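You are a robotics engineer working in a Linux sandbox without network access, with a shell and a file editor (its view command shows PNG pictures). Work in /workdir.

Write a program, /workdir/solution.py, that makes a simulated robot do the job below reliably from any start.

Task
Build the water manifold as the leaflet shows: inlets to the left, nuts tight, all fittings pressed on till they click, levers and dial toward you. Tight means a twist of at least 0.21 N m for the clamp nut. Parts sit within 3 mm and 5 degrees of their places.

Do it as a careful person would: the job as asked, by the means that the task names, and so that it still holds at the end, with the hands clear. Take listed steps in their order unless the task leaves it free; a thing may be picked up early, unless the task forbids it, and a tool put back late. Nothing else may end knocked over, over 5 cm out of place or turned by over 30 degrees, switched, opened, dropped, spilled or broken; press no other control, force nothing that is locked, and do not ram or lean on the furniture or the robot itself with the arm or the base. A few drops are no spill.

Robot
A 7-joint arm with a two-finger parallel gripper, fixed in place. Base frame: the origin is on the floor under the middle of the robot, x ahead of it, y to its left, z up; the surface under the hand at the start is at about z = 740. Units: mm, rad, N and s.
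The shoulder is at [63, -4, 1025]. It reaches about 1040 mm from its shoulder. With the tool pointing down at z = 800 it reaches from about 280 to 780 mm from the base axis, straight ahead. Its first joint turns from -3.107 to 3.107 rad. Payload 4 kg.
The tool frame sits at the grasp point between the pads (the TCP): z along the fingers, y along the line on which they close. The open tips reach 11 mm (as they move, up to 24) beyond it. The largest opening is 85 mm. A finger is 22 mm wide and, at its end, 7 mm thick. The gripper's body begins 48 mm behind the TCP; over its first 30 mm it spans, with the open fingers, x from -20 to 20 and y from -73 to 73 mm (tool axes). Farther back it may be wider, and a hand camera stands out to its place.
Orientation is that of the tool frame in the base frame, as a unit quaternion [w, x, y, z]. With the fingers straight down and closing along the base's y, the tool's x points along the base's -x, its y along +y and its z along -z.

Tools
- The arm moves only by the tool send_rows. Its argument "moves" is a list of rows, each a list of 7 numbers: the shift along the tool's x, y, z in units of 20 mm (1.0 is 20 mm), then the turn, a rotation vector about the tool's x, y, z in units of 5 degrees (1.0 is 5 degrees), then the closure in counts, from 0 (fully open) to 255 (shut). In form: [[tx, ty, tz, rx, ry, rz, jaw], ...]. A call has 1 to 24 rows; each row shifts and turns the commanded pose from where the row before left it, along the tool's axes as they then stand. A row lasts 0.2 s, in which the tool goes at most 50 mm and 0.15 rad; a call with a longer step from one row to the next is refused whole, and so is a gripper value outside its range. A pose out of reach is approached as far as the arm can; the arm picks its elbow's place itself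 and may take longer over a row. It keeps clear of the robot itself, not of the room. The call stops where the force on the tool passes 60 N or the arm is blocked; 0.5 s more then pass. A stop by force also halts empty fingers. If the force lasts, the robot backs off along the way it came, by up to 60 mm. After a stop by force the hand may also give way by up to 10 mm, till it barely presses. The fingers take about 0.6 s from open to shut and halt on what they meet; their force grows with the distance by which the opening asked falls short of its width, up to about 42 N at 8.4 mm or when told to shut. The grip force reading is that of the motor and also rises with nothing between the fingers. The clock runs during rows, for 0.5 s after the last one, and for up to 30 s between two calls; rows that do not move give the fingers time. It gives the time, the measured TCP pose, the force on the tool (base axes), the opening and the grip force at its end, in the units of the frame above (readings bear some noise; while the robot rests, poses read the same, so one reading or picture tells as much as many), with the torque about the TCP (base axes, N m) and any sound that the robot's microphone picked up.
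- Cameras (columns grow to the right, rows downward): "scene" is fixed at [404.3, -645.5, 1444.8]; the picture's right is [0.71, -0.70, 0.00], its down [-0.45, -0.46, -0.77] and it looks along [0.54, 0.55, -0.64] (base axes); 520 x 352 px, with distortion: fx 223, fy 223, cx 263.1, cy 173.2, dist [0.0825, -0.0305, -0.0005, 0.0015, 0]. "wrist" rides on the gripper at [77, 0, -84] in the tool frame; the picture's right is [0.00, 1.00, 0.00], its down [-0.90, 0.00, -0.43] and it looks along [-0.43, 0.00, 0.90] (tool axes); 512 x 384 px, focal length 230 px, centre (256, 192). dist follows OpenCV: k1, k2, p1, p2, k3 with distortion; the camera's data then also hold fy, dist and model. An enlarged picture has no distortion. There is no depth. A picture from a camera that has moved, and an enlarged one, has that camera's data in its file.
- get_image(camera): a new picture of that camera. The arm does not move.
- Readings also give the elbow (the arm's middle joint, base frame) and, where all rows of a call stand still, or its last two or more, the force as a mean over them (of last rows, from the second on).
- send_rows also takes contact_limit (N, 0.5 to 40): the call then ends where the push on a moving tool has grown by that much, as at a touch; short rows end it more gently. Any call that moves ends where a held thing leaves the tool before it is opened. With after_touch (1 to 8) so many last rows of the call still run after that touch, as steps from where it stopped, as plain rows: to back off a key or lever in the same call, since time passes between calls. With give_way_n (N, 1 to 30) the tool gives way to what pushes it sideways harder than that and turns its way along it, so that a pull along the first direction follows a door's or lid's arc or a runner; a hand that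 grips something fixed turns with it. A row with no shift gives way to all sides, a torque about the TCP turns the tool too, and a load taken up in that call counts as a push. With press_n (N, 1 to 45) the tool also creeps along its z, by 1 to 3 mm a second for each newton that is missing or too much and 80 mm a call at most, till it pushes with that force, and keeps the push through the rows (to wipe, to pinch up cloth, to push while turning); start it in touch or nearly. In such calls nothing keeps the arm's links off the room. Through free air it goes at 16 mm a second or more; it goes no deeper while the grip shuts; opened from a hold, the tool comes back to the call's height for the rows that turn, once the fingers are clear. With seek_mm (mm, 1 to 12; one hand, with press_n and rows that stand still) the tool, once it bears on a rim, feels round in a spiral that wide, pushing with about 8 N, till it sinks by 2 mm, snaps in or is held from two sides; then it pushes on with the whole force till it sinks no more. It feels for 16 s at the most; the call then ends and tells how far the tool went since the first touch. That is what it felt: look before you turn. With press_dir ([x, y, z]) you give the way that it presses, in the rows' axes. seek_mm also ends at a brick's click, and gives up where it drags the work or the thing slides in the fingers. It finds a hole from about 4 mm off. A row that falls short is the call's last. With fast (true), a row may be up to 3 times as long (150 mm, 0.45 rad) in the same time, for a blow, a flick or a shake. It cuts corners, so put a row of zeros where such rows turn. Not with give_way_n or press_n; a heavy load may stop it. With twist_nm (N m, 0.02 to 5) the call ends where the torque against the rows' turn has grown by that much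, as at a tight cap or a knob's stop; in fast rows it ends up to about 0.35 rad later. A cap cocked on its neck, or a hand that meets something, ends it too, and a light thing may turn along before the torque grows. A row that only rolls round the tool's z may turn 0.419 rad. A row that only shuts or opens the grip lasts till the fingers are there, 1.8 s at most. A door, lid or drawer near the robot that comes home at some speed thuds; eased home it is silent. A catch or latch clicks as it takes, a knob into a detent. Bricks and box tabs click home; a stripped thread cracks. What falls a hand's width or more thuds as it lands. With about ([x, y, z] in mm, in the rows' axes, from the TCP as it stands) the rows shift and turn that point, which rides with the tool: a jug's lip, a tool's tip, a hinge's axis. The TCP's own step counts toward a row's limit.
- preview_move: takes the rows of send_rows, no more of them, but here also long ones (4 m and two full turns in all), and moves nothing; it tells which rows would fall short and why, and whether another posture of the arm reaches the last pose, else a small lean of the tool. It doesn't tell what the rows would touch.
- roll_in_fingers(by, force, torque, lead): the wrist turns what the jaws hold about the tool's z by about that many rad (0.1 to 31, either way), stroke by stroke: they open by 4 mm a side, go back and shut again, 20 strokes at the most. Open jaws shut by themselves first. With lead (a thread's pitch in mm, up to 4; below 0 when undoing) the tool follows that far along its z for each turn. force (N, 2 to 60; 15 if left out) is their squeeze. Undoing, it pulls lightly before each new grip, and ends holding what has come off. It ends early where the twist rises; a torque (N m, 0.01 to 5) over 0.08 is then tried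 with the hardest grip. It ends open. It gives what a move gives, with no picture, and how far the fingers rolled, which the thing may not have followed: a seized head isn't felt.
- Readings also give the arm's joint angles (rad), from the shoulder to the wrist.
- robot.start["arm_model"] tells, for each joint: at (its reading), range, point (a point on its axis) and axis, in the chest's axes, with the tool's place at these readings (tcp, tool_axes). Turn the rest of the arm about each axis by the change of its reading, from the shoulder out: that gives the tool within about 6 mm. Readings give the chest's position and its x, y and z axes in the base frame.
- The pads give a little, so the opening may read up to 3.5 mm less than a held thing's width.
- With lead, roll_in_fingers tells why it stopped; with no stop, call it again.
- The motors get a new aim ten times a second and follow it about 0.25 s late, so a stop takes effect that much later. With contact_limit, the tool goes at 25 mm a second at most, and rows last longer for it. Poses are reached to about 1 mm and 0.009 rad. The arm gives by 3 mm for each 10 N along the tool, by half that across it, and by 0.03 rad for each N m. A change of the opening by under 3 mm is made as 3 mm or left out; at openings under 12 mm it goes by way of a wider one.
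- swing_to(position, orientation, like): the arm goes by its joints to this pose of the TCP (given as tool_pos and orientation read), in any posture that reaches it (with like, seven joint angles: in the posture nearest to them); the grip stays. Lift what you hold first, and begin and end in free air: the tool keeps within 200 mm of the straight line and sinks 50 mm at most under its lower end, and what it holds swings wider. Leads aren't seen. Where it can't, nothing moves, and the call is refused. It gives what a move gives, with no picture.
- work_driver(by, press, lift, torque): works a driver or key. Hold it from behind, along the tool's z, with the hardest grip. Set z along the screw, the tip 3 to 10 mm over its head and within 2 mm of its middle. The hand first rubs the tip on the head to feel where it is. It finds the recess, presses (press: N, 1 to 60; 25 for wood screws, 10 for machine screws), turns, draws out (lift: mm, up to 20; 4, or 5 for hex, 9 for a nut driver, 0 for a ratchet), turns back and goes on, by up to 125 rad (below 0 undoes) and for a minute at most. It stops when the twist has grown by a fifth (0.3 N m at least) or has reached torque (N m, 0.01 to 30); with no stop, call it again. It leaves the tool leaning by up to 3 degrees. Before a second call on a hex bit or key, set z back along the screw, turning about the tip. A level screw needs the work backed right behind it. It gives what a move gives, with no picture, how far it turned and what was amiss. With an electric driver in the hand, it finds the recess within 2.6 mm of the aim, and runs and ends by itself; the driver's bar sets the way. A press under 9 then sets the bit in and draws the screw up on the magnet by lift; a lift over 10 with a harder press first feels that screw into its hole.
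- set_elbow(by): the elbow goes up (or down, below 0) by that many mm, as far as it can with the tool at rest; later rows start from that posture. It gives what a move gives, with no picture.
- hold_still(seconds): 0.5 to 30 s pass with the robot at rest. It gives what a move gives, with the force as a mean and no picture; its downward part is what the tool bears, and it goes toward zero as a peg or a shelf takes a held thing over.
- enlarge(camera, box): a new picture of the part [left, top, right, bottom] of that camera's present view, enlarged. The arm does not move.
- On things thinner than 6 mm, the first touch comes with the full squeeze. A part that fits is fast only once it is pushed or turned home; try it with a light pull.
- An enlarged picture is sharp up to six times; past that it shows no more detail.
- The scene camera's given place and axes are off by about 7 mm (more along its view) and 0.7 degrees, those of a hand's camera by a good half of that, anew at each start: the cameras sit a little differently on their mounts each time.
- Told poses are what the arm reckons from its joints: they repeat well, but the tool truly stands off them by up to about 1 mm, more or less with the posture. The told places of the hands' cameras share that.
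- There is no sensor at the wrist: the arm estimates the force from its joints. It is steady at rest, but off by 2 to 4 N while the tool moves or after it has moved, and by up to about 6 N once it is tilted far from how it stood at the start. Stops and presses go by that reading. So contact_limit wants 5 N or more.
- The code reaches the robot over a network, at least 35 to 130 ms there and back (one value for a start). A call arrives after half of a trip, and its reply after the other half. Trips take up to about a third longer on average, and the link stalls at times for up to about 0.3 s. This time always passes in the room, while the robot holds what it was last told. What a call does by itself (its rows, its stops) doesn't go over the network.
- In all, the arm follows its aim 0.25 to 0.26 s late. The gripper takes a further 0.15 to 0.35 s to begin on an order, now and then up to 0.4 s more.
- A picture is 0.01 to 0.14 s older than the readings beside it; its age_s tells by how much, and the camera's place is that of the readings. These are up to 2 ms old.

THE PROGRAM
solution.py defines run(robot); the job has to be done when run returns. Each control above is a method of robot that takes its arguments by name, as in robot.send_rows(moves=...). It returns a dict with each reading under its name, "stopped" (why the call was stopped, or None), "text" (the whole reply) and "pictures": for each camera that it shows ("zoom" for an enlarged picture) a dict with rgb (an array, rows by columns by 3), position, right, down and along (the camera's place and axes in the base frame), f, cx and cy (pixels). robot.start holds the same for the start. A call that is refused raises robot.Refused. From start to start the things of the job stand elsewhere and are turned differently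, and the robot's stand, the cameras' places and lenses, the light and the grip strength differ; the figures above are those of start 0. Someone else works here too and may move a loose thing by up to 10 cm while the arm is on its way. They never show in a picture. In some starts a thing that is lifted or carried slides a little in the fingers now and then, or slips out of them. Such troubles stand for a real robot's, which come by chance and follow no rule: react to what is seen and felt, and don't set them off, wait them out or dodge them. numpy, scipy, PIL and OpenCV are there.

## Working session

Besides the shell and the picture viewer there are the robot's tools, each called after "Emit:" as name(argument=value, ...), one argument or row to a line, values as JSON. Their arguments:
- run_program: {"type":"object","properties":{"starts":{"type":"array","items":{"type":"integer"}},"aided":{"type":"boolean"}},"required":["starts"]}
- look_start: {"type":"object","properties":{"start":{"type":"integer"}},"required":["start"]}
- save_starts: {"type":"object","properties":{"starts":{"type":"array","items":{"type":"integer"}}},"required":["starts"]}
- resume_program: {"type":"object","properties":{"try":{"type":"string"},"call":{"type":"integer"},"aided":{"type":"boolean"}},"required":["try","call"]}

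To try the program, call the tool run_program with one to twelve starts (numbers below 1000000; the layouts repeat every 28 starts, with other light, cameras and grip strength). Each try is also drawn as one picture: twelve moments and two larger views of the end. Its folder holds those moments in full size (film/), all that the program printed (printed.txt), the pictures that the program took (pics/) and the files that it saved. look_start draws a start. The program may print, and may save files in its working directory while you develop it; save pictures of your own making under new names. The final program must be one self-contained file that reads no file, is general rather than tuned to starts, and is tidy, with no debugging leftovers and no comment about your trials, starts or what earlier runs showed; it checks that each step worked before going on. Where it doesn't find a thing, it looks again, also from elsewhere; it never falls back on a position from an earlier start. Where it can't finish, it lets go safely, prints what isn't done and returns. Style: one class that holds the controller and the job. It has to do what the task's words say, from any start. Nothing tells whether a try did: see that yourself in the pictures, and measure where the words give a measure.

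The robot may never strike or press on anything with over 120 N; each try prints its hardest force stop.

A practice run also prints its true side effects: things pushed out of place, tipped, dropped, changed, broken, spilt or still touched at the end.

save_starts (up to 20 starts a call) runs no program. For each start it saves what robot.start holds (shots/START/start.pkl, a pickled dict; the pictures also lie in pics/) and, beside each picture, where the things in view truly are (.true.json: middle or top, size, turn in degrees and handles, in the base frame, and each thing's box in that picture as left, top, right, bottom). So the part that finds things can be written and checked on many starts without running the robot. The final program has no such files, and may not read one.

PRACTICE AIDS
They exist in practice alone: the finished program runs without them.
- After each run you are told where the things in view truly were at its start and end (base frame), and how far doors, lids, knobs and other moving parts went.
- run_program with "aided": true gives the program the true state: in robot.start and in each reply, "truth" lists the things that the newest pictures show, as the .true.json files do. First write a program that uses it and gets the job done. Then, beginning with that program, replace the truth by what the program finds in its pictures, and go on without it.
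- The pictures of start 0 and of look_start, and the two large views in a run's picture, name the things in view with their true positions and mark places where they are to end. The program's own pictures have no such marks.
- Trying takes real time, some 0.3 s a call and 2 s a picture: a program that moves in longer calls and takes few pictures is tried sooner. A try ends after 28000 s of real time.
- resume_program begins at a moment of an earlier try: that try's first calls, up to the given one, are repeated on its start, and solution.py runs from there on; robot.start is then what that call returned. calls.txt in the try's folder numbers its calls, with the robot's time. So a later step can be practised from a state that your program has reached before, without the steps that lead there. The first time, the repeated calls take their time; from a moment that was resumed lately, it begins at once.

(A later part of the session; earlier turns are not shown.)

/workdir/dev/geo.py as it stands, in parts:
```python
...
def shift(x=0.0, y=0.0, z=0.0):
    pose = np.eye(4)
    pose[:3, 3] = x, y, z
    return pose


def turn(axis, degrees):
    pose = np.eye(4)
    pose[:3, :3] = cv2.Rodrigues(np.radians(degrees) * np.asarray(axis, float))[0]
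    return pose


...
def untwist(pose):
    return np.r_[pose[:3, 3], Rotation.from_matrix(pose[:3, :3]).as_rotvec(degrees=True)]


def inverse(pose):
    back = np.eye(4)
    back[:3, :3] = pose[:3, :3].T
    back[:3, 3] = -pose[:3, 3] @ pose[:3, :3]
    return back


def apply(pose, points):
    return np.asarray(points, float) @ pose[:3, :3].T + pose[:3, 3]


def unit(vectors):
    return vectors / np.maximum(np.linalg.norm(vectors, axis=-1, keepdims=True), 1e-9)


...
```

```bash
cd /workdir; cat dev/base.py dev/exp.py dev/e1.py dev/e2.py
```

```text
import numpy as np, cv2, pickle
from scipy.spatial.transform import Rotation as Rot

def Rq(q): return Rot.from_quat([q[1],q[2],q[3],q[0]]).as_matrix()
def qR(R):
    x,y,z,w=Rot.from_matrix(R).as_quat(); return [float(w),float(x),float(y),float(z)]
def Rz(a): return Rot.from_euler('z',a,degrees=True).as_matrix()
def Ry(a): return Rot.from_euler('y',a,degrees=True).as_matrix()
def Rx(a): return Rot.from_euler('x',a,degrees=True).as_matrix()
DOWN=np.diag([-1.,1,-1])
class B:
    def __init__(s,robot):
        s.r=robot; s.last=robot.start; s.jaw=0; s.n=0
        s.p=np.array(s.last['tool_pos'],float); s.R=Rq(s.last['orientation'])
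    def rows(s,p,R,step=40,turn=0.13):
        p=np.array(p,float)
        rv=Rot.from_matrix(s.R.T@R).as_rotvec()
        n=int(max(1,np.ceil(np.linalg.norm(p-s.p)/step),np.ceil(np.linalg.norm(rv)/turn)))
        out=[];Rc=s.R.copy()
        for i in range(n):
            d=Rc.T@(p-s.p)/n
            out.append([*(d/20),*(np.degrees(rv/n)/5),s.jaw])
            Rc=Rc@Rot.from_rotvec(rv/n).as_matrix()
        return [[float(v) for v in r] for r in out]
    def go(s,p,R=None,step=40,turn=0.13,**k):
        if R is None: R=s.R
        rows=s.rows(p,R,step,turn)
        for i in range(0,len(rows),24):
            s.last=s.r.send_rows(moves=rows[i:i+24],**k)
            if s.last['stopped']: break
        s.p=np.array(s.last['tool_pos'],float); s.R=Rq(s.last['orientation'])
        print('go',np.round(p,1),'->',s.p,'err',np.round(np.degrees(Rot.from_matrix(s.R.T@R).as_rotvec()),2),s.last['stopped'],s.last['force'],s.last['joint angles'], list(s.last.get('pictures',{})))
        return s.last
    def save(s,name,res):
        pickle.dump(res,open(name+'.pkl','wb'))

class Kin:
    def __init__(s,start):
        m=start['arm_model']; A=np.array(start['chest axes']).T; o=np.array(start['chest position'])
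        s.at=np.array(m['at']); s.lim=np.array(m['range'])
        s.pt=np.array(m['point'])@A.T+o; s.ax=np.array(m['axis'])@A.T; s.ax/=np.linalg.norm(s.ax,axis=1)[:,None]
        s.p0=np.array(start['tool_pos'],float); s.R0=Rq(start['orientation'])
    def fk(s,q):
        Rs=Rot.from_rotvec(s.ax*(q-s.at)[:,None]).as_matrix()
        R=np.eye(3);t=np.zeros(3);P=np.zeros((7,3));A=np.zeros((7,3))
        for i in range(7):
            P[i]=R@s.pt[i]+t;A[i]=R@s.ax[i]
            R=R@Rs[i]; t=P[i]-R@s.pt[i]
        return R@s.p0+t,R@s.R0,P,A
    def ik(s,p,R,q=None):
        if q is None:
            w=p-310*R[:,2]-s.pt[1]; az=np.arctan2(w[1],w[0]); d=min(np.linalg.norm(w),730)
            q4=np.arccos((d*d-421**2-314**2)/(2*421*314))
            q2=np.arctan2(np.hypot(*w[:2]),w[2])-np.arctan2(314*np.sin(q4),421+314*np.cos(q4))
            best=None
            for q7 in (-2,0,2):
                r=s.ik(p,R,np.array([az,q2,0,q4,0,1.,q7]))
                if r is not None and (best is None or abs(r[4])<abs(best[4])): best=r
            return best
        q=q.copy();F=[0,1,3,4,5,6]
        for it in range(60):
            pp,RR,P,A=s.fk(q)
            e=np.r_[(p-pp)/300,Rot.from_matrix(R@RR.T).as_rotvec()]
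            if np.abs(e).max()<1e-4:
                q=(q+np.pi)%(2*np.pi)-np.pi
                return q if np.all((q>s.lim[:,0])&(q<s.lim[:,1])) else None
            J=np.vstack([np.cross(A,pp-P).T/300,A.T])[:,F]
            d=np.linalg.solve(J.T@J+1e-4*np.eye(6),J.T@e); q[F]+=d*min(1,.5/np.abs(d).max())
        return None
def swing(b,p,R):
    q=b.k.ik(np.array(p,float),R)
    if q is None: print('no ik',p); return False
    t=b.last['t']
    try: b.last=b.r.swing_to(position=[float(v) for v in p],orientation=qR(R),like=[float(v) for v in q])
    except b.r.Refused as e: print('refused',e,np.round(q,2)); return False
    b.p=np.array(b.last['tool_pos'],float); b.R=Rq(b.last['orientation'])
    print('swing',np.round(p),'err',np.round(b.p-p,1),np.round(np.degrees(Rot.from_matrix(b.R.T@R).as_rotvec()),2),np.round(q,2),np.round(b.last['joint angles']-q,2),'dt',round(b.last['t']-t,1),b.last['stopped'])
    return True

def pose_of(position, orientation):
    pose = shift(*position)
    pose[:3, :3] = Rotation.from_quat(np.roll(orientation, -1)).as_matrix()
    return pose
def hand(p,yaw,lean=0): return shift(*p)@turn(Z,yaw)@turn(X,180)@turn(Y,lean)
def tip(w): return np.sqrt(57.5**2-(w/2-5.5)**2)-33
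class E:
    def __init__(s,r):
        s.r=r;s.k=Kin(r.start if "arm_model" in r.start else pickle.load(open("/workdir/shots/0/start.pkl","rb")));s.jaw=0;s.take(r.start if "tool_pos" in r.start else r.hold_still(seconds=.5));s.log=[]
    def take(s,r):
        s.last=r;s.T=pose_of(r['tool_pos'],r['orientation']);return r
    def say(s,tag):
        r=s.last;extra=[l for l in r['text'].split('\n') if l.split(':')[0] not in ('t','tool_pos','orientation','force','ft_torque','opening','finger_force','joint angles','elbow','chest position','chest axes') and not l.startswith('joints allow')]
        print(tag,r['tool_pos'],'F',r['force'],'w',r['opening'],r['finger_force'],"t",r["t"],[x[:150] for x in extra])
    def go(s,T,step=30,still=1,fine=0,**k):
        for it in range(1+fine):
            rv=untwist(inverse(s.T)@T)[3:];d=T[:3,3]-s.T[:3,3]
            if it and np.linalg.norm(d)<.35: break
            n=int(max(1,np.ceil(np.linalg.norm(d)/step),np.ceil(np.linalg.norm(rv)/7)));R=s.T[:3,:3];rows=[]
            for i in range(n):
                rows.append([*(R.T@d/n/20),*(rv/n/5),s.jaw]);R=R@turn(rv,1/n)[:3,:3]
            rows+=[[0]*6+[s.jaw]]*still
            for i in range(0,len(rows),24):
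                s.take(s.r.send_rows(moves=np.array(rows[i:i+24],float).tolist(),**k))
                if s.last['stopped']: return
    def up(s,d): s.go(shift(0,0,d)@s.T)
    def swing(s,T):
        q=s.k.ik(T[:3,3],T[:3,:3]);s.take(s.r.swing_to(position=T[:3,3].tolist(),orientation=qR(T[:3,:3]),like=q.tolist()))
    def grip(s,w):
        s.jaw=float(np.clip((85-w)*3,0,255)) if w>0 else 255;s.take(s.r.send_rows(moves=[[0]*6+[s.jaw]]))
    def shot(s,box=(171,170,341,297)):
        p=s.r.enlarge(camera='wrist',box=list(box))['pictures']['zoom'];s.log.append(dict(pic=p,T=s.T,opening=s.last['opening']));pickle.dump(s.log,open('log.pkl','wb'))
    def scene(s,box=(100,170,220,290)): s.r.enlarge(camera='scene',box=list(box))
    def pick(s,T,w):
        s.swing(shift(0,0,110)@T);s.grip(w);s.go(T@shift(0,0,-35),fine=1);s.go(T,step=5,contact_limit=8,fine=1);s.say('at');s.grip(0);s.say('grip');s.up(100);s.say('lift')
    def press(s,n,rows=6,**k):
        s.take(s.r.send_rows(moves=[[0]*6+[s.jaw]]*rows,press_n=n,**k));s.say('press %s %s'%(n,k))
def run(robot):
    e=E(robot);B=np.array([461.3,50.5,740.3])
    for x,dx in ((626.95,40),(569.46,-40)):
        e.pick(hand([x,40.5,745+24],90),40);e.shot((100,0,412,234))
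        T=hand(B+[dx,0,23+5+24],90);e.go(shift(0,0,60)@T,fine=1);e.go(shift(0,0,28)@T,fine=2);e.go(shift(0,0,-4)@T,step=3,contact_limit=8);e.say('bar');e.grip(40);e.up(80)
    e.pick(hand([578.66,-199.44,741.5+24.2],3.3),38);e.shot((100,60,412,294))
    T=hand(B+[0,-150,49+1.5+24.2],0);e.go(shift(0,0,60)@T,fine=1);e.go(shift(0,0,30)@T,fine=2);e.shot((100,60,412,294));e.go(shift(0,0,-4)@T,step=2,contact_limit=8);e.say('strap');e.grip(38);e.up(100);e.shot((100,60,412,294))
    e.pick(hand([591.5,-361.5,744+23.7],55+90-180),46);e.shot()
    T=hand(B+[0,-150,75+4+23.7],0);e.go(shift(0,0,40)@T,fine=1);e.go(shift(0,0,8)@T,fine=2);e.shot();e.go(shift(0,0,-18)@T,step=2,contact_limit=6);e.say('nut')
    e.scene()
    for i in range(5):
        e.take(robot.roll_in_fingers(by=31,lead=1.25,torque=0.3));e.say('roll')
        if 'stop' in e.last['text'].lower() and 'no stop' not in e.last['text'].lower(): break
    print(e.last['text'])
    e.grip(50);e.up(100);e.shot((100,60,412,294));e.scene()
def run(robot):
    e=E(robot);B=np.array([461.3,50.5,740.3]);print(list(robot.start))
    P=shift(448.81,434.02,752.7)@turn(Z,-102.41)@turn(Y,90)@turn(Z,-108.3)@shift(0,0,-29)
    G=hand(apply(P,[0,0,48.5])+[0,0,-2.8],-102.41+180,45)@shift(0,0,-24.5)
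    e.up(100);e.grip(30);e.swing(shift(0,0,170)@G@shift(0,0,-100));e.go(G@shift(0,0,-100));e.shot();e.go(G@shift(0,0,-25),fine=1);e.go(G,step=5,contact_limit=8,fine=1);e.say('at');e.grip(0);e.say('grip');e.shot()
    g=inverse(e.T)@P;e.up(60);e.shot()
    Q=shift(520,380,740.3)@turn(Z,0)
    T=Q@inverse(g);Q=shift(520,380,740.3)@turn(Z,36-heading(T[:3,2]));T=Q@inverse(g);print(T.round(2))
    e.up(60);e.swing(shift(0,0,110)@T);e.shot();e.go(shift(0,0,6)@T,fine=1);e.go(shift(0,0,-4)@T,step=2,contact_limit=5);e.say('stand');e.scene((70,140,160,210));e.grip(32);e.go(e.T@shift(0,0,-50));e.shot();e.up(90)
    G=Q@hand([0,0,39.5+24.5],0)
    print(heading(G[:3,0]))
    if abs(wrap(heading(G[:3,0])-36))>160: return
    e.swing(G@shift(0,0,-100));e.shot();e.go(G@shift(0,0,-28),fine=2);e.go(G,step=5,contact_limit=8,fine=1);e.say('at');e.grip(0);e.say('grip');e.shot()
    g=inverse(e.T)@Q;e.up(130)
    T=shift(*(B+[39.6,110-1.2,24+45]))@inverse(g)
    e.go(shift(0,0,60)@T);e.shot();e.go(shift(0,0,4)@T,fine=2);e.shot();e.go(shift(0,0,-22)@T,step=2,contact_limit=6);e.say('touch');print('depth',T[2,3]-e.T[2,3])
    e.press(20,4,seek_mm=3);print('depth',T[2,3]-e.T[2,3]);e.press(45,8);print('depth',T[2,3]-e.T[2,3]);e.shot()
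    e.go(shift(0,0,20)@e.T,step=2,contact_limit=10);e.say('pull');e.shot()
    e.grip(30);e.up(100);e.shot();e.scene()
    Q=shift(322.58,275.49,740.3);G=Q@hand([0,0,8+24],90)
    e.pick(G,40);g=inverse(G)@Q;e.shot()
    T=shift(*(B+[39.6,22-1.2,24+45]))@inverse(g)
    e.go(shift(0,0,60)@T);e.shot();e.go(shift(0,0,4)@T+np.pad([[0],[2.5]],((0,2),(3,0))),fine=2);e.shot();e.go(shift(0,0,-22)@e.T,step=2,contact_limit=6);e.say('touch');print('depth',T[2,3]-e.T[2,3])
    e.press(45,4,seek_mm=4);print('depth',T[2,3]-e.T[2,3]);e.shot()
    e.grip(40);e.up(100);e.shot();e.scene()
```

View /workdir/start0/pics/000_scene.png

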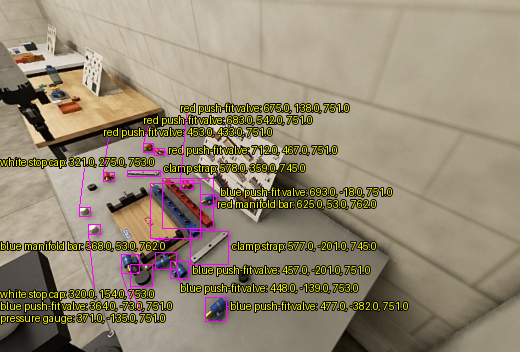

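View /workdir/start0/pics/000_wrist.png

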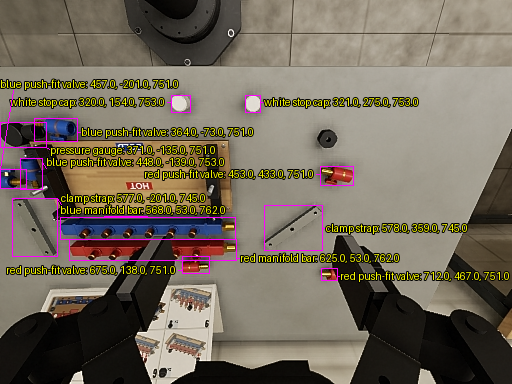

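```bash
cd /workdir; cat dev/dims.py dev/d1.py dev/d2.py dev/lay.py dev/mont.py; cat runs/010_start0/printed.txt; cat runs/010_start0/calls.txt | tail -20
```

```text
import pickle,sys
sys.path.insert(0,'dev')
from geo import *
from base import Rq
def cam_of(pic):
    T=np.eye(4);U,_,V=np.linalg.svd(np.array([pic['right'],pic['down'],pic['along']]).T);T[:3,:3]=U@V;T[:3,3]=pic['position'];return T
def view_of(pic,grey):
    return Record(rgb=pic['rgb'],tones=tones_of(pic['rgb'],grey),f=pic['f'],centre=np.array([pic['cx'],pic['cy']])-0.5,size=np.array(pic['rgb'].shape[1::-1]),told=cam_of(pic))
def draw(view,lines,k=1):
    im=cv2.resize(view.rgb,None,fx=k,fy=k,interpolation=cv2.INTER_CUBIC)
    for l in lines:
        for p,c in zip(l.pixels,l.crease): cv2.circle(im,tuple(np.round(((p+.5)*k-.5)*16).astype(int)),10,(0,255,255) if c else (0,255,0),-1,shift=4)
    return im
def sheet(ims,cols,out='/tmp/a.png'):
    h=max(i.shape[0] for i in ims);w=max(i.shape[1] for i in ims)
    W=np.zeros((h*((len(ims)+cols-1)//cols),w*cols,3),np.uint8)
    for j,i in enumerate(ims): W[h*(j//cols):h*(j//cols)+i.shape[0],w*(j%cols):w*(j%cols)+i.shape[1]]=i
    cv2.imwrite(out,W[...,::-1])
def fitdims(P,sights,free,reaches=(3,2,1.5,1,.7,.7)):
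    """P dict; sights list of (build(P)->solids, view, placed(P))"""
    P=dict(P)
    for reach in reaches:
        J=[];M=[];W=[];S=[];cache={}
        def get(b,k):
            if (b,k) not in cache: cache[b,k]=shape(b(P if k is None else {**P,k:P[k]+.01}))
            return cache[b,k]
        for build,view,placed in sights:
            f=get(build,None);l=outline(f,placed(P),view)
            if len(l.points)<5: continue
            o,w=find_edges(l,view,reach);j=[]
            for k in free:
                g=get(build,k);pts=g.ends[l.edge,0]+l.share[:,None]*(g.ends[l.edge,1]-g.ends[l.edge,0])
                j.append(np.sum((project(view,apply(placed({**P,k:P[k]+.01}),pts))-l.pixels)*l.normals,1)/.01)
            J.append(np.array(j).T);M.append(o);W.append(w);S.append(l.scale)
        J,M,W,S=map(np.concatenate,(J,M,W,S));d=np.zeros(len(free))
        for wd in np.geomspace(reach,.4*reach,6):
            t=W/(1+((M-J@d)/np.maximum(wd*S,.7))**2)**2
            d=np.linalg.solve(J.T*t@J+np.eye(len(free))*2,J.T@(t*M))
        for k,v in zip(free,d):P[k]+=v
    r=(M-J@d)/S
    print('med',np.median(np.abs(r[W>.3])),{k:round(float(P[k]),2) for k in free})
    return P
from dims import *
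log=pickle.load(open('runs/007_start0/log.pkl','rb'))
grey=np.array([150,146,132.])
V=[view_of(l['pic'],grey) for l in log]
def board(P):
    s=[block('wood',(-P['bx'],P['bx']),(-P['by'],P['by']),(0,P['bz']))]
    for side in (1,-1):
        at=shift(0,side*P['br'],0);w=(-P['w'],P['w'])
        s+=[block('black',(-P['l'],P['l']),w,(P['bz'],P['fl']),at),block('black',(-P['m'],P['m']),w,(P['fl'],P['ms']),at),
            prism('black',[(-P['m'],P['ms']),(P['m'],P['ms']),(P['mt'],P['h']),(-P['mt'],P['h'])],*w,at=at@turn(X,90)),
            rod('steel',P['sr'],P['h'],P['st']-1,at=at),rod('steel',P['sr'],P['st']-1,P['st'],.75,at=at)]
        for e in (1,-1):
            s+=[prism('black',[(e*P['o'],P['fl']),(e*P['l'],P['fl']),(e*P['l'],P['h2']),(e*P['ot'],P['h2']),(e*P['o'],P['os'])],*w,at=at@turn(X,90)),
                rod('steel',P['pr'],P['h2'],P['pt']-1,at=at@shift(e*P['px'])),rod('steel',P['pr'],P['pt']-1,P['pt'],.7,at=at@shift(e*P['px'])),
                rod('steel',P['scr'],P['bz'],P['bz']+.8,at=shift(e*P['sx'],side*P['sy']))]
    return s
P=dict(bx=75,by=180,bz=10,br=150,w=10,l=72,fl=22,m=27,ms=41,mt=25,h=45,h2=45,sr=4,st=75,o=54,ot=56,os=41,pr=3,pt=58,px=62,scr=4,sx=66,sy=171,
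  x=461.2,y=50.5,z=740,a=0,m0=.45,m1=-2.38,m2=-1.65,m3=-.16,m4=.33,m5=.27)
def cam(v,P): return inverse(v.told@twist([P['m%d'%i] for i in range(6)]))
if __name__=='__main__':
    I=[1,3,5,7,9,11,12,14,18,21,24,32,34,15,19,22]
    S=[(board,V[i],lambda P,v=V[i]:cam(v,P)@shift(P['x'],P['y'],P['z'])@turn(Z,P['a'])) for i in I]
    P=fitdims(P,S,list(P))
    pickle.dump(P,open('/tmp/P.pkl','wb'))
    sheet([draw(v,[outline(shape(b(P)),pl(P),v)],2) for b,v,pl in [S[k] for k in (1,2,6,10)]],2)
from d1 import *
P0=pickle.load(open('/tmp/P.pkl','rb'));M={k:v for k,v in P0.items() if k[0]=='m' and k[1:].isdigit()}
def flat(P,n): return shift(P[n+'x'],P[n+'y'],P.get(n+'z',740.2))@turn(Z,P[n+'a'])
def mk(b,i,pose): return (b,V[i],lambda P:cam(V[i],P)@pose(P))
ims=[]
def show(P,S,ks):
    for k in ks:
        b,v,pl=S[k]; ims.append(draw(v,[outline(shape(b(P)),pl(P),v)],1))
def bar(c):
    def b(P):
        w=(-P['w'],P['w'])
        s=[block(c,w,(-P['e1'],P['e2']),(0,P['h']))]
        s+=[block(c,(-P['rw'],P['rw']),(e*P['r1'],e*P['r2']),(P['rl'],P['rh'])) for e in (1,-1)]
        at=shift(0,0,P['ih'])@turn(X,-90)
        s+=[rod('brass',P['hr'],P['e2'],P['he'],at=at,sides=6),rod('brass',P['ir'],P['he'],P['ie'],at=at)]
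        for k in range(6):
            at=shift(0,(2.5-k)*P['p']+P['po'])
            s+=[rod('copper',P['sr'],P['h'],P['st']-1,at=at),rod('copper',P['sr'],P['st']-1,P['st'],.85,at=at),rod('black',P['kr'],P['st'],P['st']+.1,at=at)]
        return s
    return b
P=dict(M,w=13,e1=167,e2=167,h=26,rw=16,r1=134,r2=138,rl=1,rh=25,ih=13,hr=12,he=176,ir=9.5,ie=195,p=44,po=0,sr=7.5,st=45,kr=5.8,bx=568,by=39,ba=0,rx=625,ry=39,ra=0)
S=[mk(bar(c),i,lambda P,n=c[0]:flat(P,n)) for i in (32,34,36,1,3,5,9,21,24,18,31,33,35) for c in ('red','blue')]
P=fitdims(P,S,[k for k in P if k not in M and k not in('po',)],(6,4,3,2,1,.7));show(P,S,(0,3,4,11))
def valve(c):
    def b(P):
        side=shift(0,0,P['sz'])@turn(Y,-90)
        return [rod(c,P['r'],0,P['b0']),rod('brass',P['r'],P['b0'],P['b1']),rod(c,P['r'],P['b1'],P['c0']),rod(c,P['r'],P['c0'],P['c1'],P['ct']/P['r']),
          rod('brass',P['br'],P['c1'],P['L']-5),rod('brass',P['br'],P['L']-5,P['L'],P['bt']/P['br']),rod('brass',P['sr'],11,P['l0'],at=side),block(c,(-P['l0'],-P['l1']),(-P['lw'],P['lw']),(P['z0'],P['z1']))]
    return b
def lying(P,n): return shift(P[n+'x'],P[n+'y'],740.2+12.5)@turn(Z,P[n+'a'])@turn(Y,90)@turn(Z,P[n+'r'])@shift(0,0,-29)
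P=dict(M,r=12.5,b0=18,b1=20.5,c0=38,c1=40,ct=10.5,br=6,L=58,bt=5,sr=4,sz=32,l0=19,l1=25.5,lw=4.5,z0=21,z1=43,
  Ax=463,Ay=-201,Aa=90,Ar=-107,Bx=477,By=-388,Ba=178,Br=107,Cx=447,Cy=433,Ca=-102,Cr=107)
for n,i,c in (('A',16,'blue'),('B',30,'blue'),('C',38,'red')):
    best=None
    f=shape(valve(c)(P))
    for da in (0,180):
      for r in (107,-107):
        for dx,dy in ((0,0),(6,0),(-6,0),(0,6),(0,-6),(-12,0),(12,0),(0,12)):
            x,q=align([(f,V[i],lambda x:cam(V[i],P)@lying(dict(zip(('x','y','a','r'),x)),''),())],[P[n+'x']+dx,P[n+'y']+dy,P[n+'a']+da,r],[20,20,30,10],(8,5,3,2))
            if best is None or q>best[0]: best=(q,x)
    print(n,best);P.update({n+k:v for k,v in zip('xyar',best[1])})
S=[mk(valve(c),i,lambda P,n=n:lying(P,n)) for n,i,c in (('A',16,'blue'),('B',30,'blue'),('C',38,'red'),('A',12,'blue'),('A',14,'blue'),('A',18,'blue'))]
P=fitdims(P,S,[k for k in P if k not in M]);show(P,S,(0,1,2))
def gauge(P):
    return [rod('black',P['r'],0,P['s']),rod('brass',P['hr'],P['s'],P['c']-18,sides=6),rod('black',P['R'],-P['t0'],P['t1'],at=shift(0,0,P['c'])@turn(Y,90))]
P=dict(M,r=12.5,s=20,hr=6.5,c=47,R=20,t0=9,t1=9,x=371,y=-135,z=751,a=-82,t=94,ro=180)
S=[mk(gauge,i,lambda P:shift(P['x'],P['y'],P['z'])@turn(Z,P['a'])@turn(Y,P['t'])@turn(Z,P['ro'])@shift(0,0,-33.5)) for i in (15,19,22,25,18,14,21)]
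P=fitdims(P,S,[k for k in P if k not in M],(5,4,3,2,1,1,.7));show(P,S,(0,2,3))
def strap(P): return [block('steel',(-P['l'],P['l']),(-P['w'],P['w']),(0,P['h']))]+[rod('black',r,P['h'],P['h']+.05,at=shift(x)) for x,r in ((0,P['r0']),(P['p'],P['r1']),(-P['p'],P['r1']))]
P=dict(M,l=72,w=11,h=10,r0=4.7,r1=3.6,p=62,x=577,y=-201,a=3)
S=[mk(strap,i,lambda P:flat(P,'')) for i in (27,12,14,26)]
P=fitdims(P,S,[k for k in P if k not in M]);show(P,S,(0,))
def nut(P):
    sec=[(turn(Z,60*k)[:2,:2]@(P['f'],e*P['s'])) for k in range(6) for e in (-1,1)]
    return [prism('black',sec,0,P['h'])]
P=dict(M,f=14,s=5.5,h=18,x=590,y=-363,a=55)
S=[mk(nut,i,lambda P:flat(P,'')) for i in (29,28,26)]
P=fitdims(P,S,[k for k in P if k not in M]);show(P,S,(0,))
def cap(P): return [rod('white',P['r'],0,P['c']),rod('white',P['r'],P['c'],P['h'],P['t']/P['r'])]
P=dict(M,r=12.5,c=24,h=26,t=10.5,x=321,y=275,a=0)
S=[mk(cap,i,lambda P:flat(P,'')) for i in (40,42)]
P=fitdims(P,S,[k for k in P if k not in M and k!='a']);show(P,S,(0,1))
sheet(ims,4)
import json,pickle,sys,glob
import numpy as np, cv2
tiles=[]
def proj(c,P):
    d=P-c['position']; z=d@c['along']; x=d@c['right']/z; y=d@c['down']/z
    if 'dist' in c:
        k1,k2,p1,p2,k3=c['dist']; r=x*x+y*y; g=1+k1*r+k2*r*r+k3*r**3
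        bad=r>2.5
        x,y=x*g+2*p1*x*y+p2*(r+2*x*x),y*g+p1*(r+2*y*y)+2*p2*x*y
        x=np.where(bad,99,x)
    return c['cx']+c['f']*x,c['cy']+c.get('fy',c['f'])*y
for s in range(28):
    d=pickle.load(open(f'shots/{s}/start.pkl','rb'))
    th={}
    for c in ('scene','wrist'):
        for t in json.load(open(f'shots/{s}/pics/000_{c}.true.json'))['things']:
            th[(t['name'],tuple(t['centre']))]=t
    X,Y=np.meshgrid(np.arange(1100,-200,-3.),np.arange(1000,-1000,-3.),indexing='ij')
    P=np.stack([X,Y,X*0+745],-1)
    u,v=proj(d['pictures']['scene'],P)
    im=cv2.remap(d['pictures']['scene']['rgb'],u.astype('f4'),v.astype('f4'),cv2.INTER_CUBIC)
    cv2.circle(im,(333,367),260,(255,255,0),1);cv2.circle(im,(333,367),93,(255,255,0),1)
    cv2.putText(im,str(s),(5,25),0,0.9,(255,0,255),2)
    tiles.append(im[:,50:-50])
    far=sorted([(round(np.hypot(*t['centre'][:2])),t['name'][:9]) for t in th.values()])
    odd=[(t['name'],t['centre'],t['tilt']) for t in th.values() if (t['name'][-5:]=='valve' and (t['tilt']!=90 or t['centre'][2]!=751)) or ('gauge' in t['name'] and t['tilt']!=94) or (t['name'][-5:] not in('valve','gauge') and t['tilt']!=0)]
    print(s,len(th),far[0],far[-3:],[(t['name'][:3],t['centre'][:2],t['yaw']) for t in th.values() if 'bar' in t['name']],odd)
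for k in range(2):
    T=tiles[k*14:k*14+14]+[tiles[0]*0]*2
    cv2.imwrite(f'/tmp/l{k}.png',np.vstack([np.hstack(T[i*4:i*4+4]) for i in range(4)])[...,::-1])
import sys
from PIL import Image, ImageDraw
def mont(files,cols,out='/tmp/a.png',scale=1):
    ims=[Image.open(f).convert('RGB') for f in files]
    if scale!=1: ims=[m.resize((int(m.width*scale),int(m.height*scale)),Image.LANCZOS) for m in ims]
    w=max(m.width for m in ims);h=max(m.height for m in ims)
    W=Image.new('RGB',(w*cols,h*((len(ims)+cols-1)//cols)))
    for i,m in enumerate(ims):
        ImageDraw.Draw(m).text((3,3),files[i].split('/')[-1],fill=(255,255,0))
        W.paste(m,(w*(i%cols),h*(i//cols)))
    W.save(out)
if __name__=='__main__':
    mont(sys.argv[3:],int(sys.argv[1]),scale=float(sys.argv[2]))
['stopped', 'text', 't', 'tool_pos', 'orientation', 'force', 'ft_torque', 'opening', 'finger_force', 'joint angles', 'elbow', "joints allow a turn about the tool's z of", 'chest position', 'chest axes', 'pictures', 'arm_model']
at [441.2, 398.8, 768.2] F [0.9, 2.2, 1.8] w 30.5 0.1 t 296.0 []
grip [441.1, 398.1, 767.6] F [-0.5, 2.1, 1.5] w 13.2 41.1 t 297.2 ['mean force: [-0.13, 2.06, 1.51]']
[[-5.7000e-01 -5.9000e-01  5.7000e-01  5.0790e+02]
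 [-4.2000e-01  8.1000e-01  4.2000e-01  3.7130e+02]
 [-7.1000e-01 -0.0000e+00 -7.1000e-01  8.0604e+02]
 [ 0.0000e+00  0.0000e+00  0.0000e+00  1.0000e+00]]
Traceback (most recent call last):
  File "solution.py", line 363, in run
    e.up(60);e.swing(shift(0,0,110)@T);e.shot();e.go(shift(0,0,6)@T,fine=1);e.go(shift(0,0,-4)@T,step=2,contact_limit=5);e.say('stand');e.scene((70,140,160,210));e.grip(32);e.go(e.T@shift(0,0,-50));e.shot();e.up(90)
             ~~~~~~~^^^^^^^^^^^^^^^^^^
  File "solution.py", line 345, in swing
    q=s.k.ik(T[:3,3],T[:3,:3]);s.take(s.r.swing_to(position=T[:3,3].tolist(),orientation=qR(T[:3,:3]),like=q.tolist()))
                                      ~~~~~~~~~~~~^^^^^^^^^^^^^^^^^^^^^^^^^^^^^^^^^^^^^^^^^^^^^^^^^^^^^^^^^^^^^^^^^^^^
Refused: it found no way there; nothing moved
66 93.6 s enlarge
67 158.1 s roll_in_fingers
68 218.5 s roll_in_fingers
69 272.6 s roll_in_fingers
70 273.8 s send_rows
71 275.4 s send_rows
72 277.0 s send_rows
73 278.4 s send_rows
74 288.3 s swing_to
75 290.6 s send_rows
76 290.7 s enlarge
77 292.1 s send_rows
78 293.1 s send_rows
79 295.0 s send_rows
80 296.0 s send_rows
81 297.2 s send_rows
82 297.2 s enlarge
83 298.4 s send_rows
84 298.5 s enlarge
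85 300.1 s send_rows
```

```bash
cd /workdir; python3 -c "
import pickle,json
s=pickle.load(open('shots/0/start.pkl','rb'))
print({k:(v if k not in ('pictures','text') else '..') for k,v in s.items()})
for k,p in s['pictures'].items(): print(k,{a:(b if a!='rgb' else b.shape) for a,b in p.items()})
"; ls shots/0 shots/0/pics; cat shots/0/pics/*scene*.true.json | head -c 2500
```

```text
{'stopped': None, 'text': '..', 't': 0.0, 'tool_pos': [367.3, 277.0, 1081.4], 'orientation': [0.0, 0.0, 1.0, 0.0], 'force': [0.0, 0.0, 0.0], 'ft_torque': [0.0, 0.0, 0.0], 'opening': 85.1, 'finger_force': 0.0, 'joint angles': [0.609, 0.251, -0.161, 1.456, 0.04, 1.436, 2.37], 'elbow': [148.0, 55.0, 1433.1], 'chest position': [-0.0, 0.1, 1025.0], 'chest axes': [[1.0, 0.0004, 0.0], [-0.0004, 1.0, 0.0], [0.0, 0.0, 1.0]], 'pictures': '..', 'arm_model': {'at': [0.60947, 0.25168, -0.1604, 1.45578, 0.04014, 1.43623, 2.37103], 'range': [[-3.05433, 3.05433], [-2.19911, 2.19911], [-3.05433, 3.05433], [0.03491, 2.53073], [-3.05433, 3.05433], [-2.04204, 2.04204], [-3.05433, 3.05433]], 'point': [[60.0, 0.0, -128.4], [63.1, -4.4, 0.0], [109.7, 20.4, 203.8], [148.2, 54.9, 407.8], [292.1, 203.4, 380.3], [367.3, 276.6, 366.2], [367.3, 276.9, 198.7]], 'axis': [[0.0, 0.0, 1.0], [-0.5725, 0.8199, 0.0], [-0.2042, -0.1426, -0.9685], [-0.692, 0.7208, 0.0398], [-0.7113, -0.6902, 0.1331], [-0.6964, 0.7176, 0.0], [-0.0008, -0.0007, 1.0]], 'slides': [False, False, False, False, False, False, False], 'tcp': [367.4, 277.0, 56.7], 'tool_axes': [[-1.0, 0.0002, -0.0008], [0.0002, 1.0, 0.0007], [0.0008, 0.0007, -1.0]]}}
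scene {'position': array([ 404.3, -645.5, 1444.8]), 'right': array([ 0.7144, -0.6997,  0.    ]), 'down': array([-0.4478, -0.4571, -0.7685]), 'along': array([ 0.5377,  0.549 , -0.6399]), 'f': 223.0, 'cx': 263.1, 'cy': 173.2, 'fy': 223.0, 'dist': array([ 0.0825, -0.0305, -0.0005,  0.0015,  0.    ]), 'model': 'radial', 'age_s': 0.035, 'rgb': (352, 520, 3)}
wrist {'position': array([ 291.2,  277. , 1166.2]), 'right': array([-0.0023,  1.    ,  0.0022]), 'down': array([0.9017, 0.001 , 0.4324]), 'along': array([ 0.4324,  0.003 , -0.9017]), 'f': 230.4, 'cx': 256.0, 'cy': 192.0, 'age_s': 0.031, 'rgb': (384, 512, 3)}
shots/0:
pics
start.pkl

shots/0/pics:
000_scene.json
000_scene.png
000_scene.true.json
000_wrist.json
000_wrist.png
000_wrist.true.json
{"time_s": 0.0, "things": [{"name": "red manifold bar", "centre": [625.0, 53.0, 762.0], "size": [362.0, 32.0, 45.0], "yaw": -90.0, "tilt": 0, "foot_top_z": [740.0, 785.0], "box": [162, 178, 213, 228]}, {"name": "blue manifold bar", "centre": [568.0, 53.0, 762.0], "size": [362.0, 32.0, 45.0], "yaw": -90.0, "tilt": 0, "foot_top_z": [740.0, 785.0], "box": [150, 183, 200, 238]}, {"name": "clamp strap", "centre": [578.0, 359.0, 745.0], "size": [144.0, 22.0, 10.0], "yaw": -48.0, "tilt": 0, "foot_top_z": [740.0, 750.0], "box": [127, 170, 160, 176]}, {"name": "clamp strap", "centre": [577.0, -201.0, 745.0], "size": [144.0, 22.0, 10.0], "yaw": -177.0, "tilt": 0, "foot_top_z": [740.0, 750.0], "box": [190, 231, 228, 264]}, {"name": "red push-fit valve", "centre": [453.0, 433.0, 751.0], "size": [25.0, 38.0, 58.0], "yaw": -12.0, "tilt": 90, "foot_top_z": [733.0, 768.0], "box": [103, 172, 114, 181]}, {"name": "red push-fit valve", "centre": [683.0, 542.0, 751.0], "size": [25.0, 38.0, 58.0], "yaw": -56.0, "tilt": 90, "foot_top_z": [733.0, 768.0], "box":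 [143, 143, 153, 152]}, {"name": "white stop cap", "centre": [321.0, 275.0, 753.0], "size": [25.0, 25.0, 26.0], "yaw": -38.0, "tilt": 0, "foot_top_z": [740.0, 766.0], "box": [79, 207, 90, 216]}, {"name": "red push-fit valve", "centre": [712.0, 467.0, 751.0], "size": [25.0, 38.0, 58.0], "yaw": 0.0, "tilt": 90, "foot_top_z": [733.0, 768.0], "box": [154, 148, 164, 155]}, {"name": "red push-fit valve", "centre": [675.0, 138.0, 751.0], "size": [25.0, 38.0, 58.0], "yaw": -178.0, "tilt": 90, "foot_top_z": [733.0, 768.0], "box": [180, 180, 193, 189]}, {"name": "white stop cap", "centre": [320.0, 154.0, 753.0], "size": [25.0, 25.0, 26.0], "yaw": -30.0, "tilt": 0, "foot_top_z": [740.0, 766.0], "box": [88, 224, 100, 234]}, {"name": "blue push-fit valve", "centre": [457.0, -201.0, 751.0], "size": [25.0, 38.0, 58.0], "yaw": 180.0, "tilt": 90, "foot_top_z": [733.0, 768.0], "box": [170, 261, 188, 278]}, {"name": "blue push-fit valve", "centre": [693.0, -18.0, 751.0], "size": [25.0, 38.0, 58.0], "yaw": -100.0, "tilt": 90, "foot_top_z": [733.0, 768.0], "box": [200, 194, 216, 206]}, {"name": "blue push-fit valve", "centre": [364.0, -73.0, 751.0], "size": [25.0, 38.0, 58.0], "yaw": -8.0, "tilt": 90, "foot_top_z": [735.0, 767.0], "box": [121, 254, 139, 273]}, {"name": "pressure gauge", "centre": [371.0, -135.0, 751.0], "size": [40.0, 25.0, 67.0], "yaw": 8.0, "tilt": 94, "foot_top_z": [736.0, 767.0], "box": [130, 264, 152, 286]}, {"name": "blu
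```

```bash
cd /workdir; python3 - <<'E'
import json,pickle,numpy as np,cv2
from collections import Counter
C=Counter()
im=np.full((700,900,3),255,np.uint8)
col={'red p':(0,0,255),'blue ':(255,0,0),'white':(0,160,0),'clamp':(0,0,0),'press':(255,0,255),'red m':(0,128,255)}
for s in range(28):
    th={}
    for c in ('scene','wrist'):
        j=json.load(open(f'shots/{s}/pics/000_{c}.true.json'))
        for t in j['things']: th[(t['name'],tuple(t.get('centre',())))]=t
    d=pickle.load(open(f'shots/{s}/start.pkl','rb'))
    P=np.array([t['centre'] for t in th.values()])
    az=np.degrees(np.arctan2(P[:,1],P[:,0]));r=np.hypot(P[:,0],P[:,1])
    print(s,len(th),'az',az.min().round(),az.max().round(),'r',r.min().round(),r.max().round(),'n>760',(r>760).sum(),d['tool_pos'],np.round(d['joint angles'],1),d['pictures']['scene']['position'])
    for t in th.values():
        C[t['name']]+=1
        cv2.circle(im,(int(450-t['centre'][1]/2.2),int(550-t['centre'][0]/2.2)),3,col[t['name'][:5]] if t['name'][:5] in col else (128,128,128),-1)
cv2.circle(im,(450,550),int(780/2.2),(0,0,0));cv2.circle(im,(450,550),int(280/2.2),(0,0,0))
print(C,j.keys());cv2.imwrite('/tmp/a.png',im)
E
```

```text
0 16 az -39.0 44.0 r 355.0 872.0 n>760 2 [367.3, 277.0, 1081.4] [ 0.6  0.3 -0.2  1.5  0.   1.4  2.4] [ 404.3 -645.5 1444.8]
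1 16 az -41.0 38.0 r 373.0 853.0 n>760 4 [447.6, -105.9, 1112.2] [-0.   0.2  0.3  1.4 -0.1  1.5 -2.8] [ 223.7  496.6 1443.6]
2 16 az -40.0 53.0 r 386.0 913.0 n>760 3 [323.0, 327.3, 1092.3] [ 0.8  0.3 -0.1  1.4  0.   1.5  2.2] [ 404.2 -495.8 1284.4]
3 16 az -55.0 39.0 r 339.0 730.0 n>760 0 [413.4, 317.6, 1030.0] [ 0.6  0.4 -0.1  1.4  0.1  1.3  2.4] [  52.3  645.  1283.9]
4 16 az 13.0 94.0 r 386.0 837.0 n>760 2 [55.8, 477.3, 1009.0] [1.6 0.4 0.  1.4 0.  1.3 1.6] [ 220.2  646.6 1442.5]
5 16 az -48.0 45.0 r 349.0 800.0 n>760 1 [475.5, 266.5, 1086.8] [ 0.4  0.5 -0.3  1.2  0.1  1.5  2.5] [ 222.4  495.8 1443.5]
6 16 az 11.0 86.0 r 448.0 877.0 n>760 6 [178.2, 378.6, 1046.7] [ 1.3  0.2 -0.   1.6  0.   1.3  1.9] [  53.8  650.3 1282.8]
7 16 az -45.0 54.0 r 364.0 894.0 n>760 1 [301.7, 347.2, 1017.1] [ 0.9  0.3 -0.   1.6  0.   1.2  2.2] [ 223.4 -496.  1443.8]
8 16 az -51.0 36.0 r 334.0 844.0 n>760 2 [385.1, 193.7, 1081.0] [-0.   0.2 -0.7  1.6  0.1  1.4  2.5] [  50.8 -643.9 1444.6]
9 16 az -0.0 95.0 r 419.0 888.0 n>760 4 [543.8, 4.9, 1012.6] [-0.5  0.6 -0.9  1.4  0.5  1.4  2.7] [ 399.3  646.3 1442.8]
10 16 az -2.0 85.0 r 484.0 822.0 n>760 3 [172.1, 412.9, 1008.3] [ 1.3  0.3  0.   1.6 -0.   1.2  1.8] [ 399.4  647.2 1282.3]
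11 16 az -45.0 41.0 r 475.0 929.0 n>760 7 [435.0, -148.3, 1099.1] [-0.   0.2  0.5  1.5 -0.1  1.5 -2.7] [ 402.8  644.4 1284.8]
12 16 az -56.0 40.0 r 343.0 871.0 n>760 2 [409.0, -209.1, 1098.7] [-0.2  0.2  0.5  1.4 -0.1  1.5 -2.5] [  54.7 -496.4 1284.4]
13 16 az -43.0 51.0 r 361.0 827.0 n>760 3 [277.7, 366.7, 1049.3] [ 1.   0.3 -0.   1.5  0.   1.3  2.1] [ 402.5  497.1 1442.8]
14 16 az -59.0 21.0 r 333.0 901.0 n>760 3 [526.3, -134.4, 1030.6] [ 0.1  0.5  0.7  1.4 -0.3  1.4 -2.6] [  53.5 -496.8 1443.4]
15 16 az -25.0 57.0 r 355.0 924.0 n>760 3 [317.1, 307.8, 1067.5] [ 0.9  0.2 -0.   1.5  0.   1.4  2.3] [ 402.5 -494.7 1444.3]
16 16 az -41.0 51.0 r 332.0 746.0 n>760 0 [306.3, 343.3, 1053.5] [ 0.9  0.3 -0.   1.5  0.   1.4  2.2] [ 226.9 -495.3 1441.2]
17 16 az -48.0 43.0 r 330.0 836.0 n>760 4 [453.2, -118.1, 1114.5] [ 0.1  0.2  0.6  1.4 -0.1  1.5 -2.7] [  55.8 -496.8 1285.3]
18 16 az -1.0 87.0 r 410.0 877.0 n>760 2 [338.3, 316.1, 1099.2] [ 0.9  0.3  0.   1.4 -0.   1.5  2.3] [ 400.2  648.5 1281.9]
19 16 az -44.0 57.0 r 343.0 831.0 n>760 2 [463.9, -47.6, 1073.0] [ 2.1 -0.7  1.4  1.5  0.7  1.7  2.5] [ 401.2  644.9 1283.8]
20 16 az 12.0 91.0 r 447.0 832.0 n>760 3 [137.3, 438.7, 1035.6] [1.4 0.3 0.  1.5 0.  1.3 1.7] [ 398.   647.2 1282.6]
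21 16 az -5.0 87.0 r 420.0 878.0 n>760 3 [-13.1, 375.8, 1100.7] [ 1.7  0.2 -0.1  1.5  0.   1.5  1.4] [ 218.1  646.7 1442.8]
22 16 az 3.0 85.0 r 429.0 859.0 n>760 3 [69.9, 454.2, 1057.3] [ 1.5  0.3 -0.   1.4  0.   1.4  1.6] [ 398.5  648.2 1442.2]
23 16 az 5.0 88.0 r 382.0 827.0 n>760 3 [55.3, 372.3, 1078.9] [ 1.6  0.1 -0.   1.6  0.   1.4  1.6] [ 400.2 -494.1 1444.4]
24 16 az -1.0 83.0 r 380.0 845.0 n>760 3 [523.9, 143.7, 1082.4] [-0.1  0.5 -0.8  1.2  0.4  1.6  2.6] [ 397.6 -495.5 1443.6]
25 16 az -2.0 80.0 r 403.0 813.0 n>760 2 [163.1, 415.6, 1039.7] [ 1.3  0.3  0.   1.5 -0.   1.3  1.8] [ 219.8  647.3 1282.3]
26 16 az -7.0 85.0 r 431.0 824.0 n>760 5 [459.7, 10.7, 1061.4] [-0.8  0.7 -1.7  1.5  0.7  1.7  2.4] [ 399.2 -493.1 1285.7]
27 16 az -47.0 53.0 r 374.0 818.0 n>760 2 [456.6, -129.6, 1102.1] [ 0.1  0.3  0.5  1.4 -0.1  1.5 -2.7] [ 219.8  495.8 1442.9]
Counter({'blue push-fit valve': 140, 'red push-fit valve': 112, 'clamp strap': 56, 'white stop cap': 56, 'red manifold bar': 28, 'blue manifold bar': 28, 'pressure gauge': 28}) dict_keys(['time_s', 'things'])
```

View /tmp/a.png

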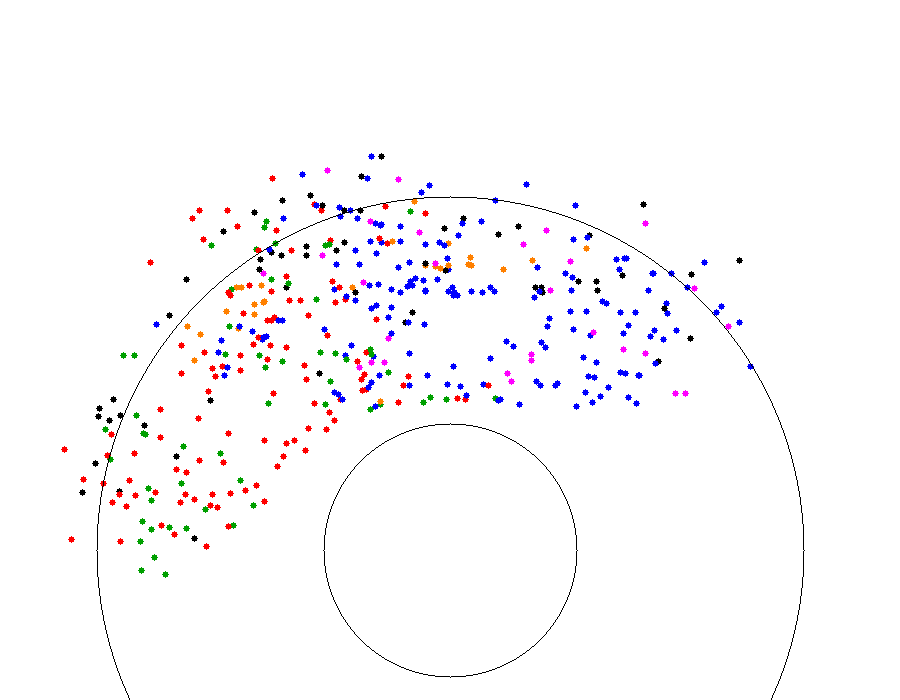

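```bash
cd /workdir
cat > dev/arm.py <<'E'

def pose_of(position, orientation):
    pose = shift(*position)
    pose[:3, :3] = Rotation.from_quat(np.roll(orientation, -1)).as_matrix()
    return pose


def hand_at(point, yaw, lean=0.0):
    """The tool pointing down, camera toward yaw, its fingers leaning toward the camera's side."""
    return shift(*point) @ turn(Z, yaw) @ turn(X, 180) @ turn(Y, lean)


def fingertip(opening):
    """How far the fingertips stand beyond the TCP."""
    return np.sqrt(57.5 ** 2 - (opening / 2 - 5.5) ** 2) - 33


def arm_of(start):
    model = start["arm_model"]
    chest = shift(*start["chest position"])
    chest[:3, :3] = np.array(start["chest axes"]).T
    arm = Record(at=np.array(model["at"]), limits=np.array(model["range"]), points=apply(chest, model["point"]),
                 axes=unit(np.array(model["axis"]) @ chest[:3, :3].T),
                 tool=pose_of(start["tool_pos"], start["orientation"]))
    arm.upper, arm.fore = (np.linalg.norm(arm.points[i + 2] - arm.points[i]) for i in (1, 3))
    arm.wrist = apply(inverse(arm.tool), arm.points[5])
    return arm


def forward(arm, joints):
    """The tool's pose, and a point and the axis of each joint."""
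    moved, points, axes = np.eye(4), [], []
    for point, axis, angle in zip(arm.points, arm.axes, np.degrees(joints - arm.at)):
        points.append(apply(moved, point))
        axes.append(moved[:3, :3] @ axis)
        moved = moved @ turn(axis, angle)
        moved[:3, 3] = points[-1] - moved[:3, :3] @ point
    return moved @ arm.tool, np.array(points), np.array(axes)


def joints_for(arm, pose):
    """The elbow-up posture for a pose of the tool, or None where it is out of comfortable reach."""
    wrist = apply(pose, arm.wrist)
    aim = wrist - (*arm.points[0, :2], arm.points[1, 2])
    if np.linalg.norm(aim) > arm.upper + arm.fore - 5:
        return None
    for _ in range(3):
        bend = np.arccos(np.clip((aim @ aim - arm.upper ** 2 - arm.fore ** 2) / (2 * arm.upper * arm.fore), -1, 1))
        pitch = np.arctan2(np.hypot(*aim[:2]), aim[2]) - np.arctan2(arm.fore * np.sin(bend),
                                                                   arm.upper + arm.fore * np.cos(bend))
        joints = np.array([np.arctan2(aim[1], aim[0]), pitch, 0, bend, 0, 0, 0])
        straight, points, axes = forward(arm, joints)
        aim = aim + wrist - points[5]
    basis = np.array([np.cross(axes[5], axes[4]), axes[5], axes[4]])
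    m = basis @ pose[:3, :3] @ straight[:3, :3].T @ basis.T
    joints[4:] = (np.arctan2(m[1, 2], m[0, 2]), np.arccos(np.clip(m[2, 2], -1, 1)),
                  np.arctan2(m[2, 1], -m[2, 0]) * np.sign(axes[4] @ axes[6]))
    inside = np.all(joints > (-2.8, -2.0, -1, 0.2, -2.0, 0.1, -2.8)) and np.all(joints < (2.8, 2.0, 1, 2.49, 2.0, 1.95, 2.8))
    return joints if inside else None
E
python3 - <<'E'
import pickle,time
exec(open('dev/geo.py').read()+open('dev/arm.py').read())
for s in (0,19,26):
    st=pickle.load(open(f'shots/{s}/start.pkl','rb'));arm=arm_of(st)
    print(arm.upper,arm.fore,arm.wrist)
    for T in (hand_at((500,100,800),40,20),hand_at((500,100,800),100,45),hand_at((780,0,770),0,0),hand_at((330,0,770),90,0),hand_at((560,0,1100),0,25)):
        t=time.time();q=joints_for(arm,T);dt=time.time()-t
        print(None if q is None else (q.round(2),untwist(inverse(T)@forward(arm,q)[0]).round(2)),round(dt*1e3,2))
E
```

```text
420.7841985167218 314.4618824991545 [ 1.1064e-01 -1.5308e-01 -3.0980e+02]
(array([ 0.09,  0.58,  0.  ,  2.14, -0.97,  0.24,  1.54]), array([ 0.17, -0.03, -0.03,  0.  , -0.  , -0.01])) 0.47
(array([-0.24,  0.9 ,  0.  ,  1.7 , -0.81,  1.1 ,  2.58]), array([-0.06,  0.09, -0.11,  0.  , -0.  , -0.  ])) 0.38
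(array([-0.  ,  1.33,  0.  ,  0.38,  0.  ,  1.43,  0.  ]), array([-0.1 , -0.39,  0.  , -0.  , -0.  , -0.  ])) 0.35
(array([-0.  ,  0.53,  0.  ,  2.43,  0.  ,  0.19,  1.57]), array([ 0.08, -0.15,  0.  ,  0.  , -0.  , -0.02])) 0.38
(array([-0.  ,  0.14,  0.  ,  1.62, -0.  ,  0.94,  0.  ]), array([-0.1 , -0.39,  0.  , -0.  , -0.  , -0.01])) 0.35
420.8417069633226 314.48811671166726 [-2.37789566e-01  8.52169496e-02 -3.09400143e+02]
(array([ 0.08,  0.58,  0.  ,  2.14, -0.97,  0.24,  1.54]), array([ 0.12, -0.05, -0.03,  0.01,  0.  , -0.  ])) 0.37
(array([-0.24,  0.9 ,  0.  ,  1.7 , -0.81,  1.1 ,  2.58]), array([-0.01,  0.  , -0.11,  0.01,  0.01, -0.  ])) 0.35
(array([-0.  ,  1.33,  0.  ,  0.39,  0.  ,  1.42,  0.  ]), array([-0.1 , -0.33,  0.  , -0.  , -0.  , -0.  ])) 0.34
(array([-0.01,  0.53,  0.  ,  2.43,  0.  ,  0.19,  1.57]), array([ 0.09, -0.18,  0.  ,  0.01,  0.  , -0.  ])) 0.35
(array([-0.  ,  0.14,  0.  ,  1.62, -0.  ,  0.94,  0.  ]), array([-0.1 , -0.33, -0.  , -0.  , -0.  , -0.  ])) 0.35
420.8434625843676 314.42679593189894 [  -0.41939978   -0.4        -309.6997806 ]
(array([ 0.09,  0.58,  0.  ,  2.14, -0.98,  0.24,  1.55]), array([ 0.13,  0.03, -0.04,  0.  , -0.  ,  0.  ])) 0.36
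(array([-0.24,  0.9 ,  0.  ,  1.7 , -0.82,  1.1 ,  2.58]), array([-0.08,  0.04, -0.13,  0.01, -0.  ,  0.  ])) 0.35
(array([-0.  ,  1.33,  0.  ,  0.39,  0.  ,  1.42,  0.  ]), array([-0.04, -0.32,  0.  ,  0.  ,  0.  ,  0.  ])) 0.35
(array([-0.01,  0.53,  0.  ,  2.43, -0.  ,  0.19,  1.58]), array([ 0.06, -0.13, -0.  ,  0.01, -0.  ,  0.01])) 0.34
(array([-0.  ,  0.14,  0.  ,  1.62, -0.  ,  0.94,  0.  ]), array([-0.04, -0.32,  0.  ,  0.  , -0.  ,  0.  ])) 0.37
```

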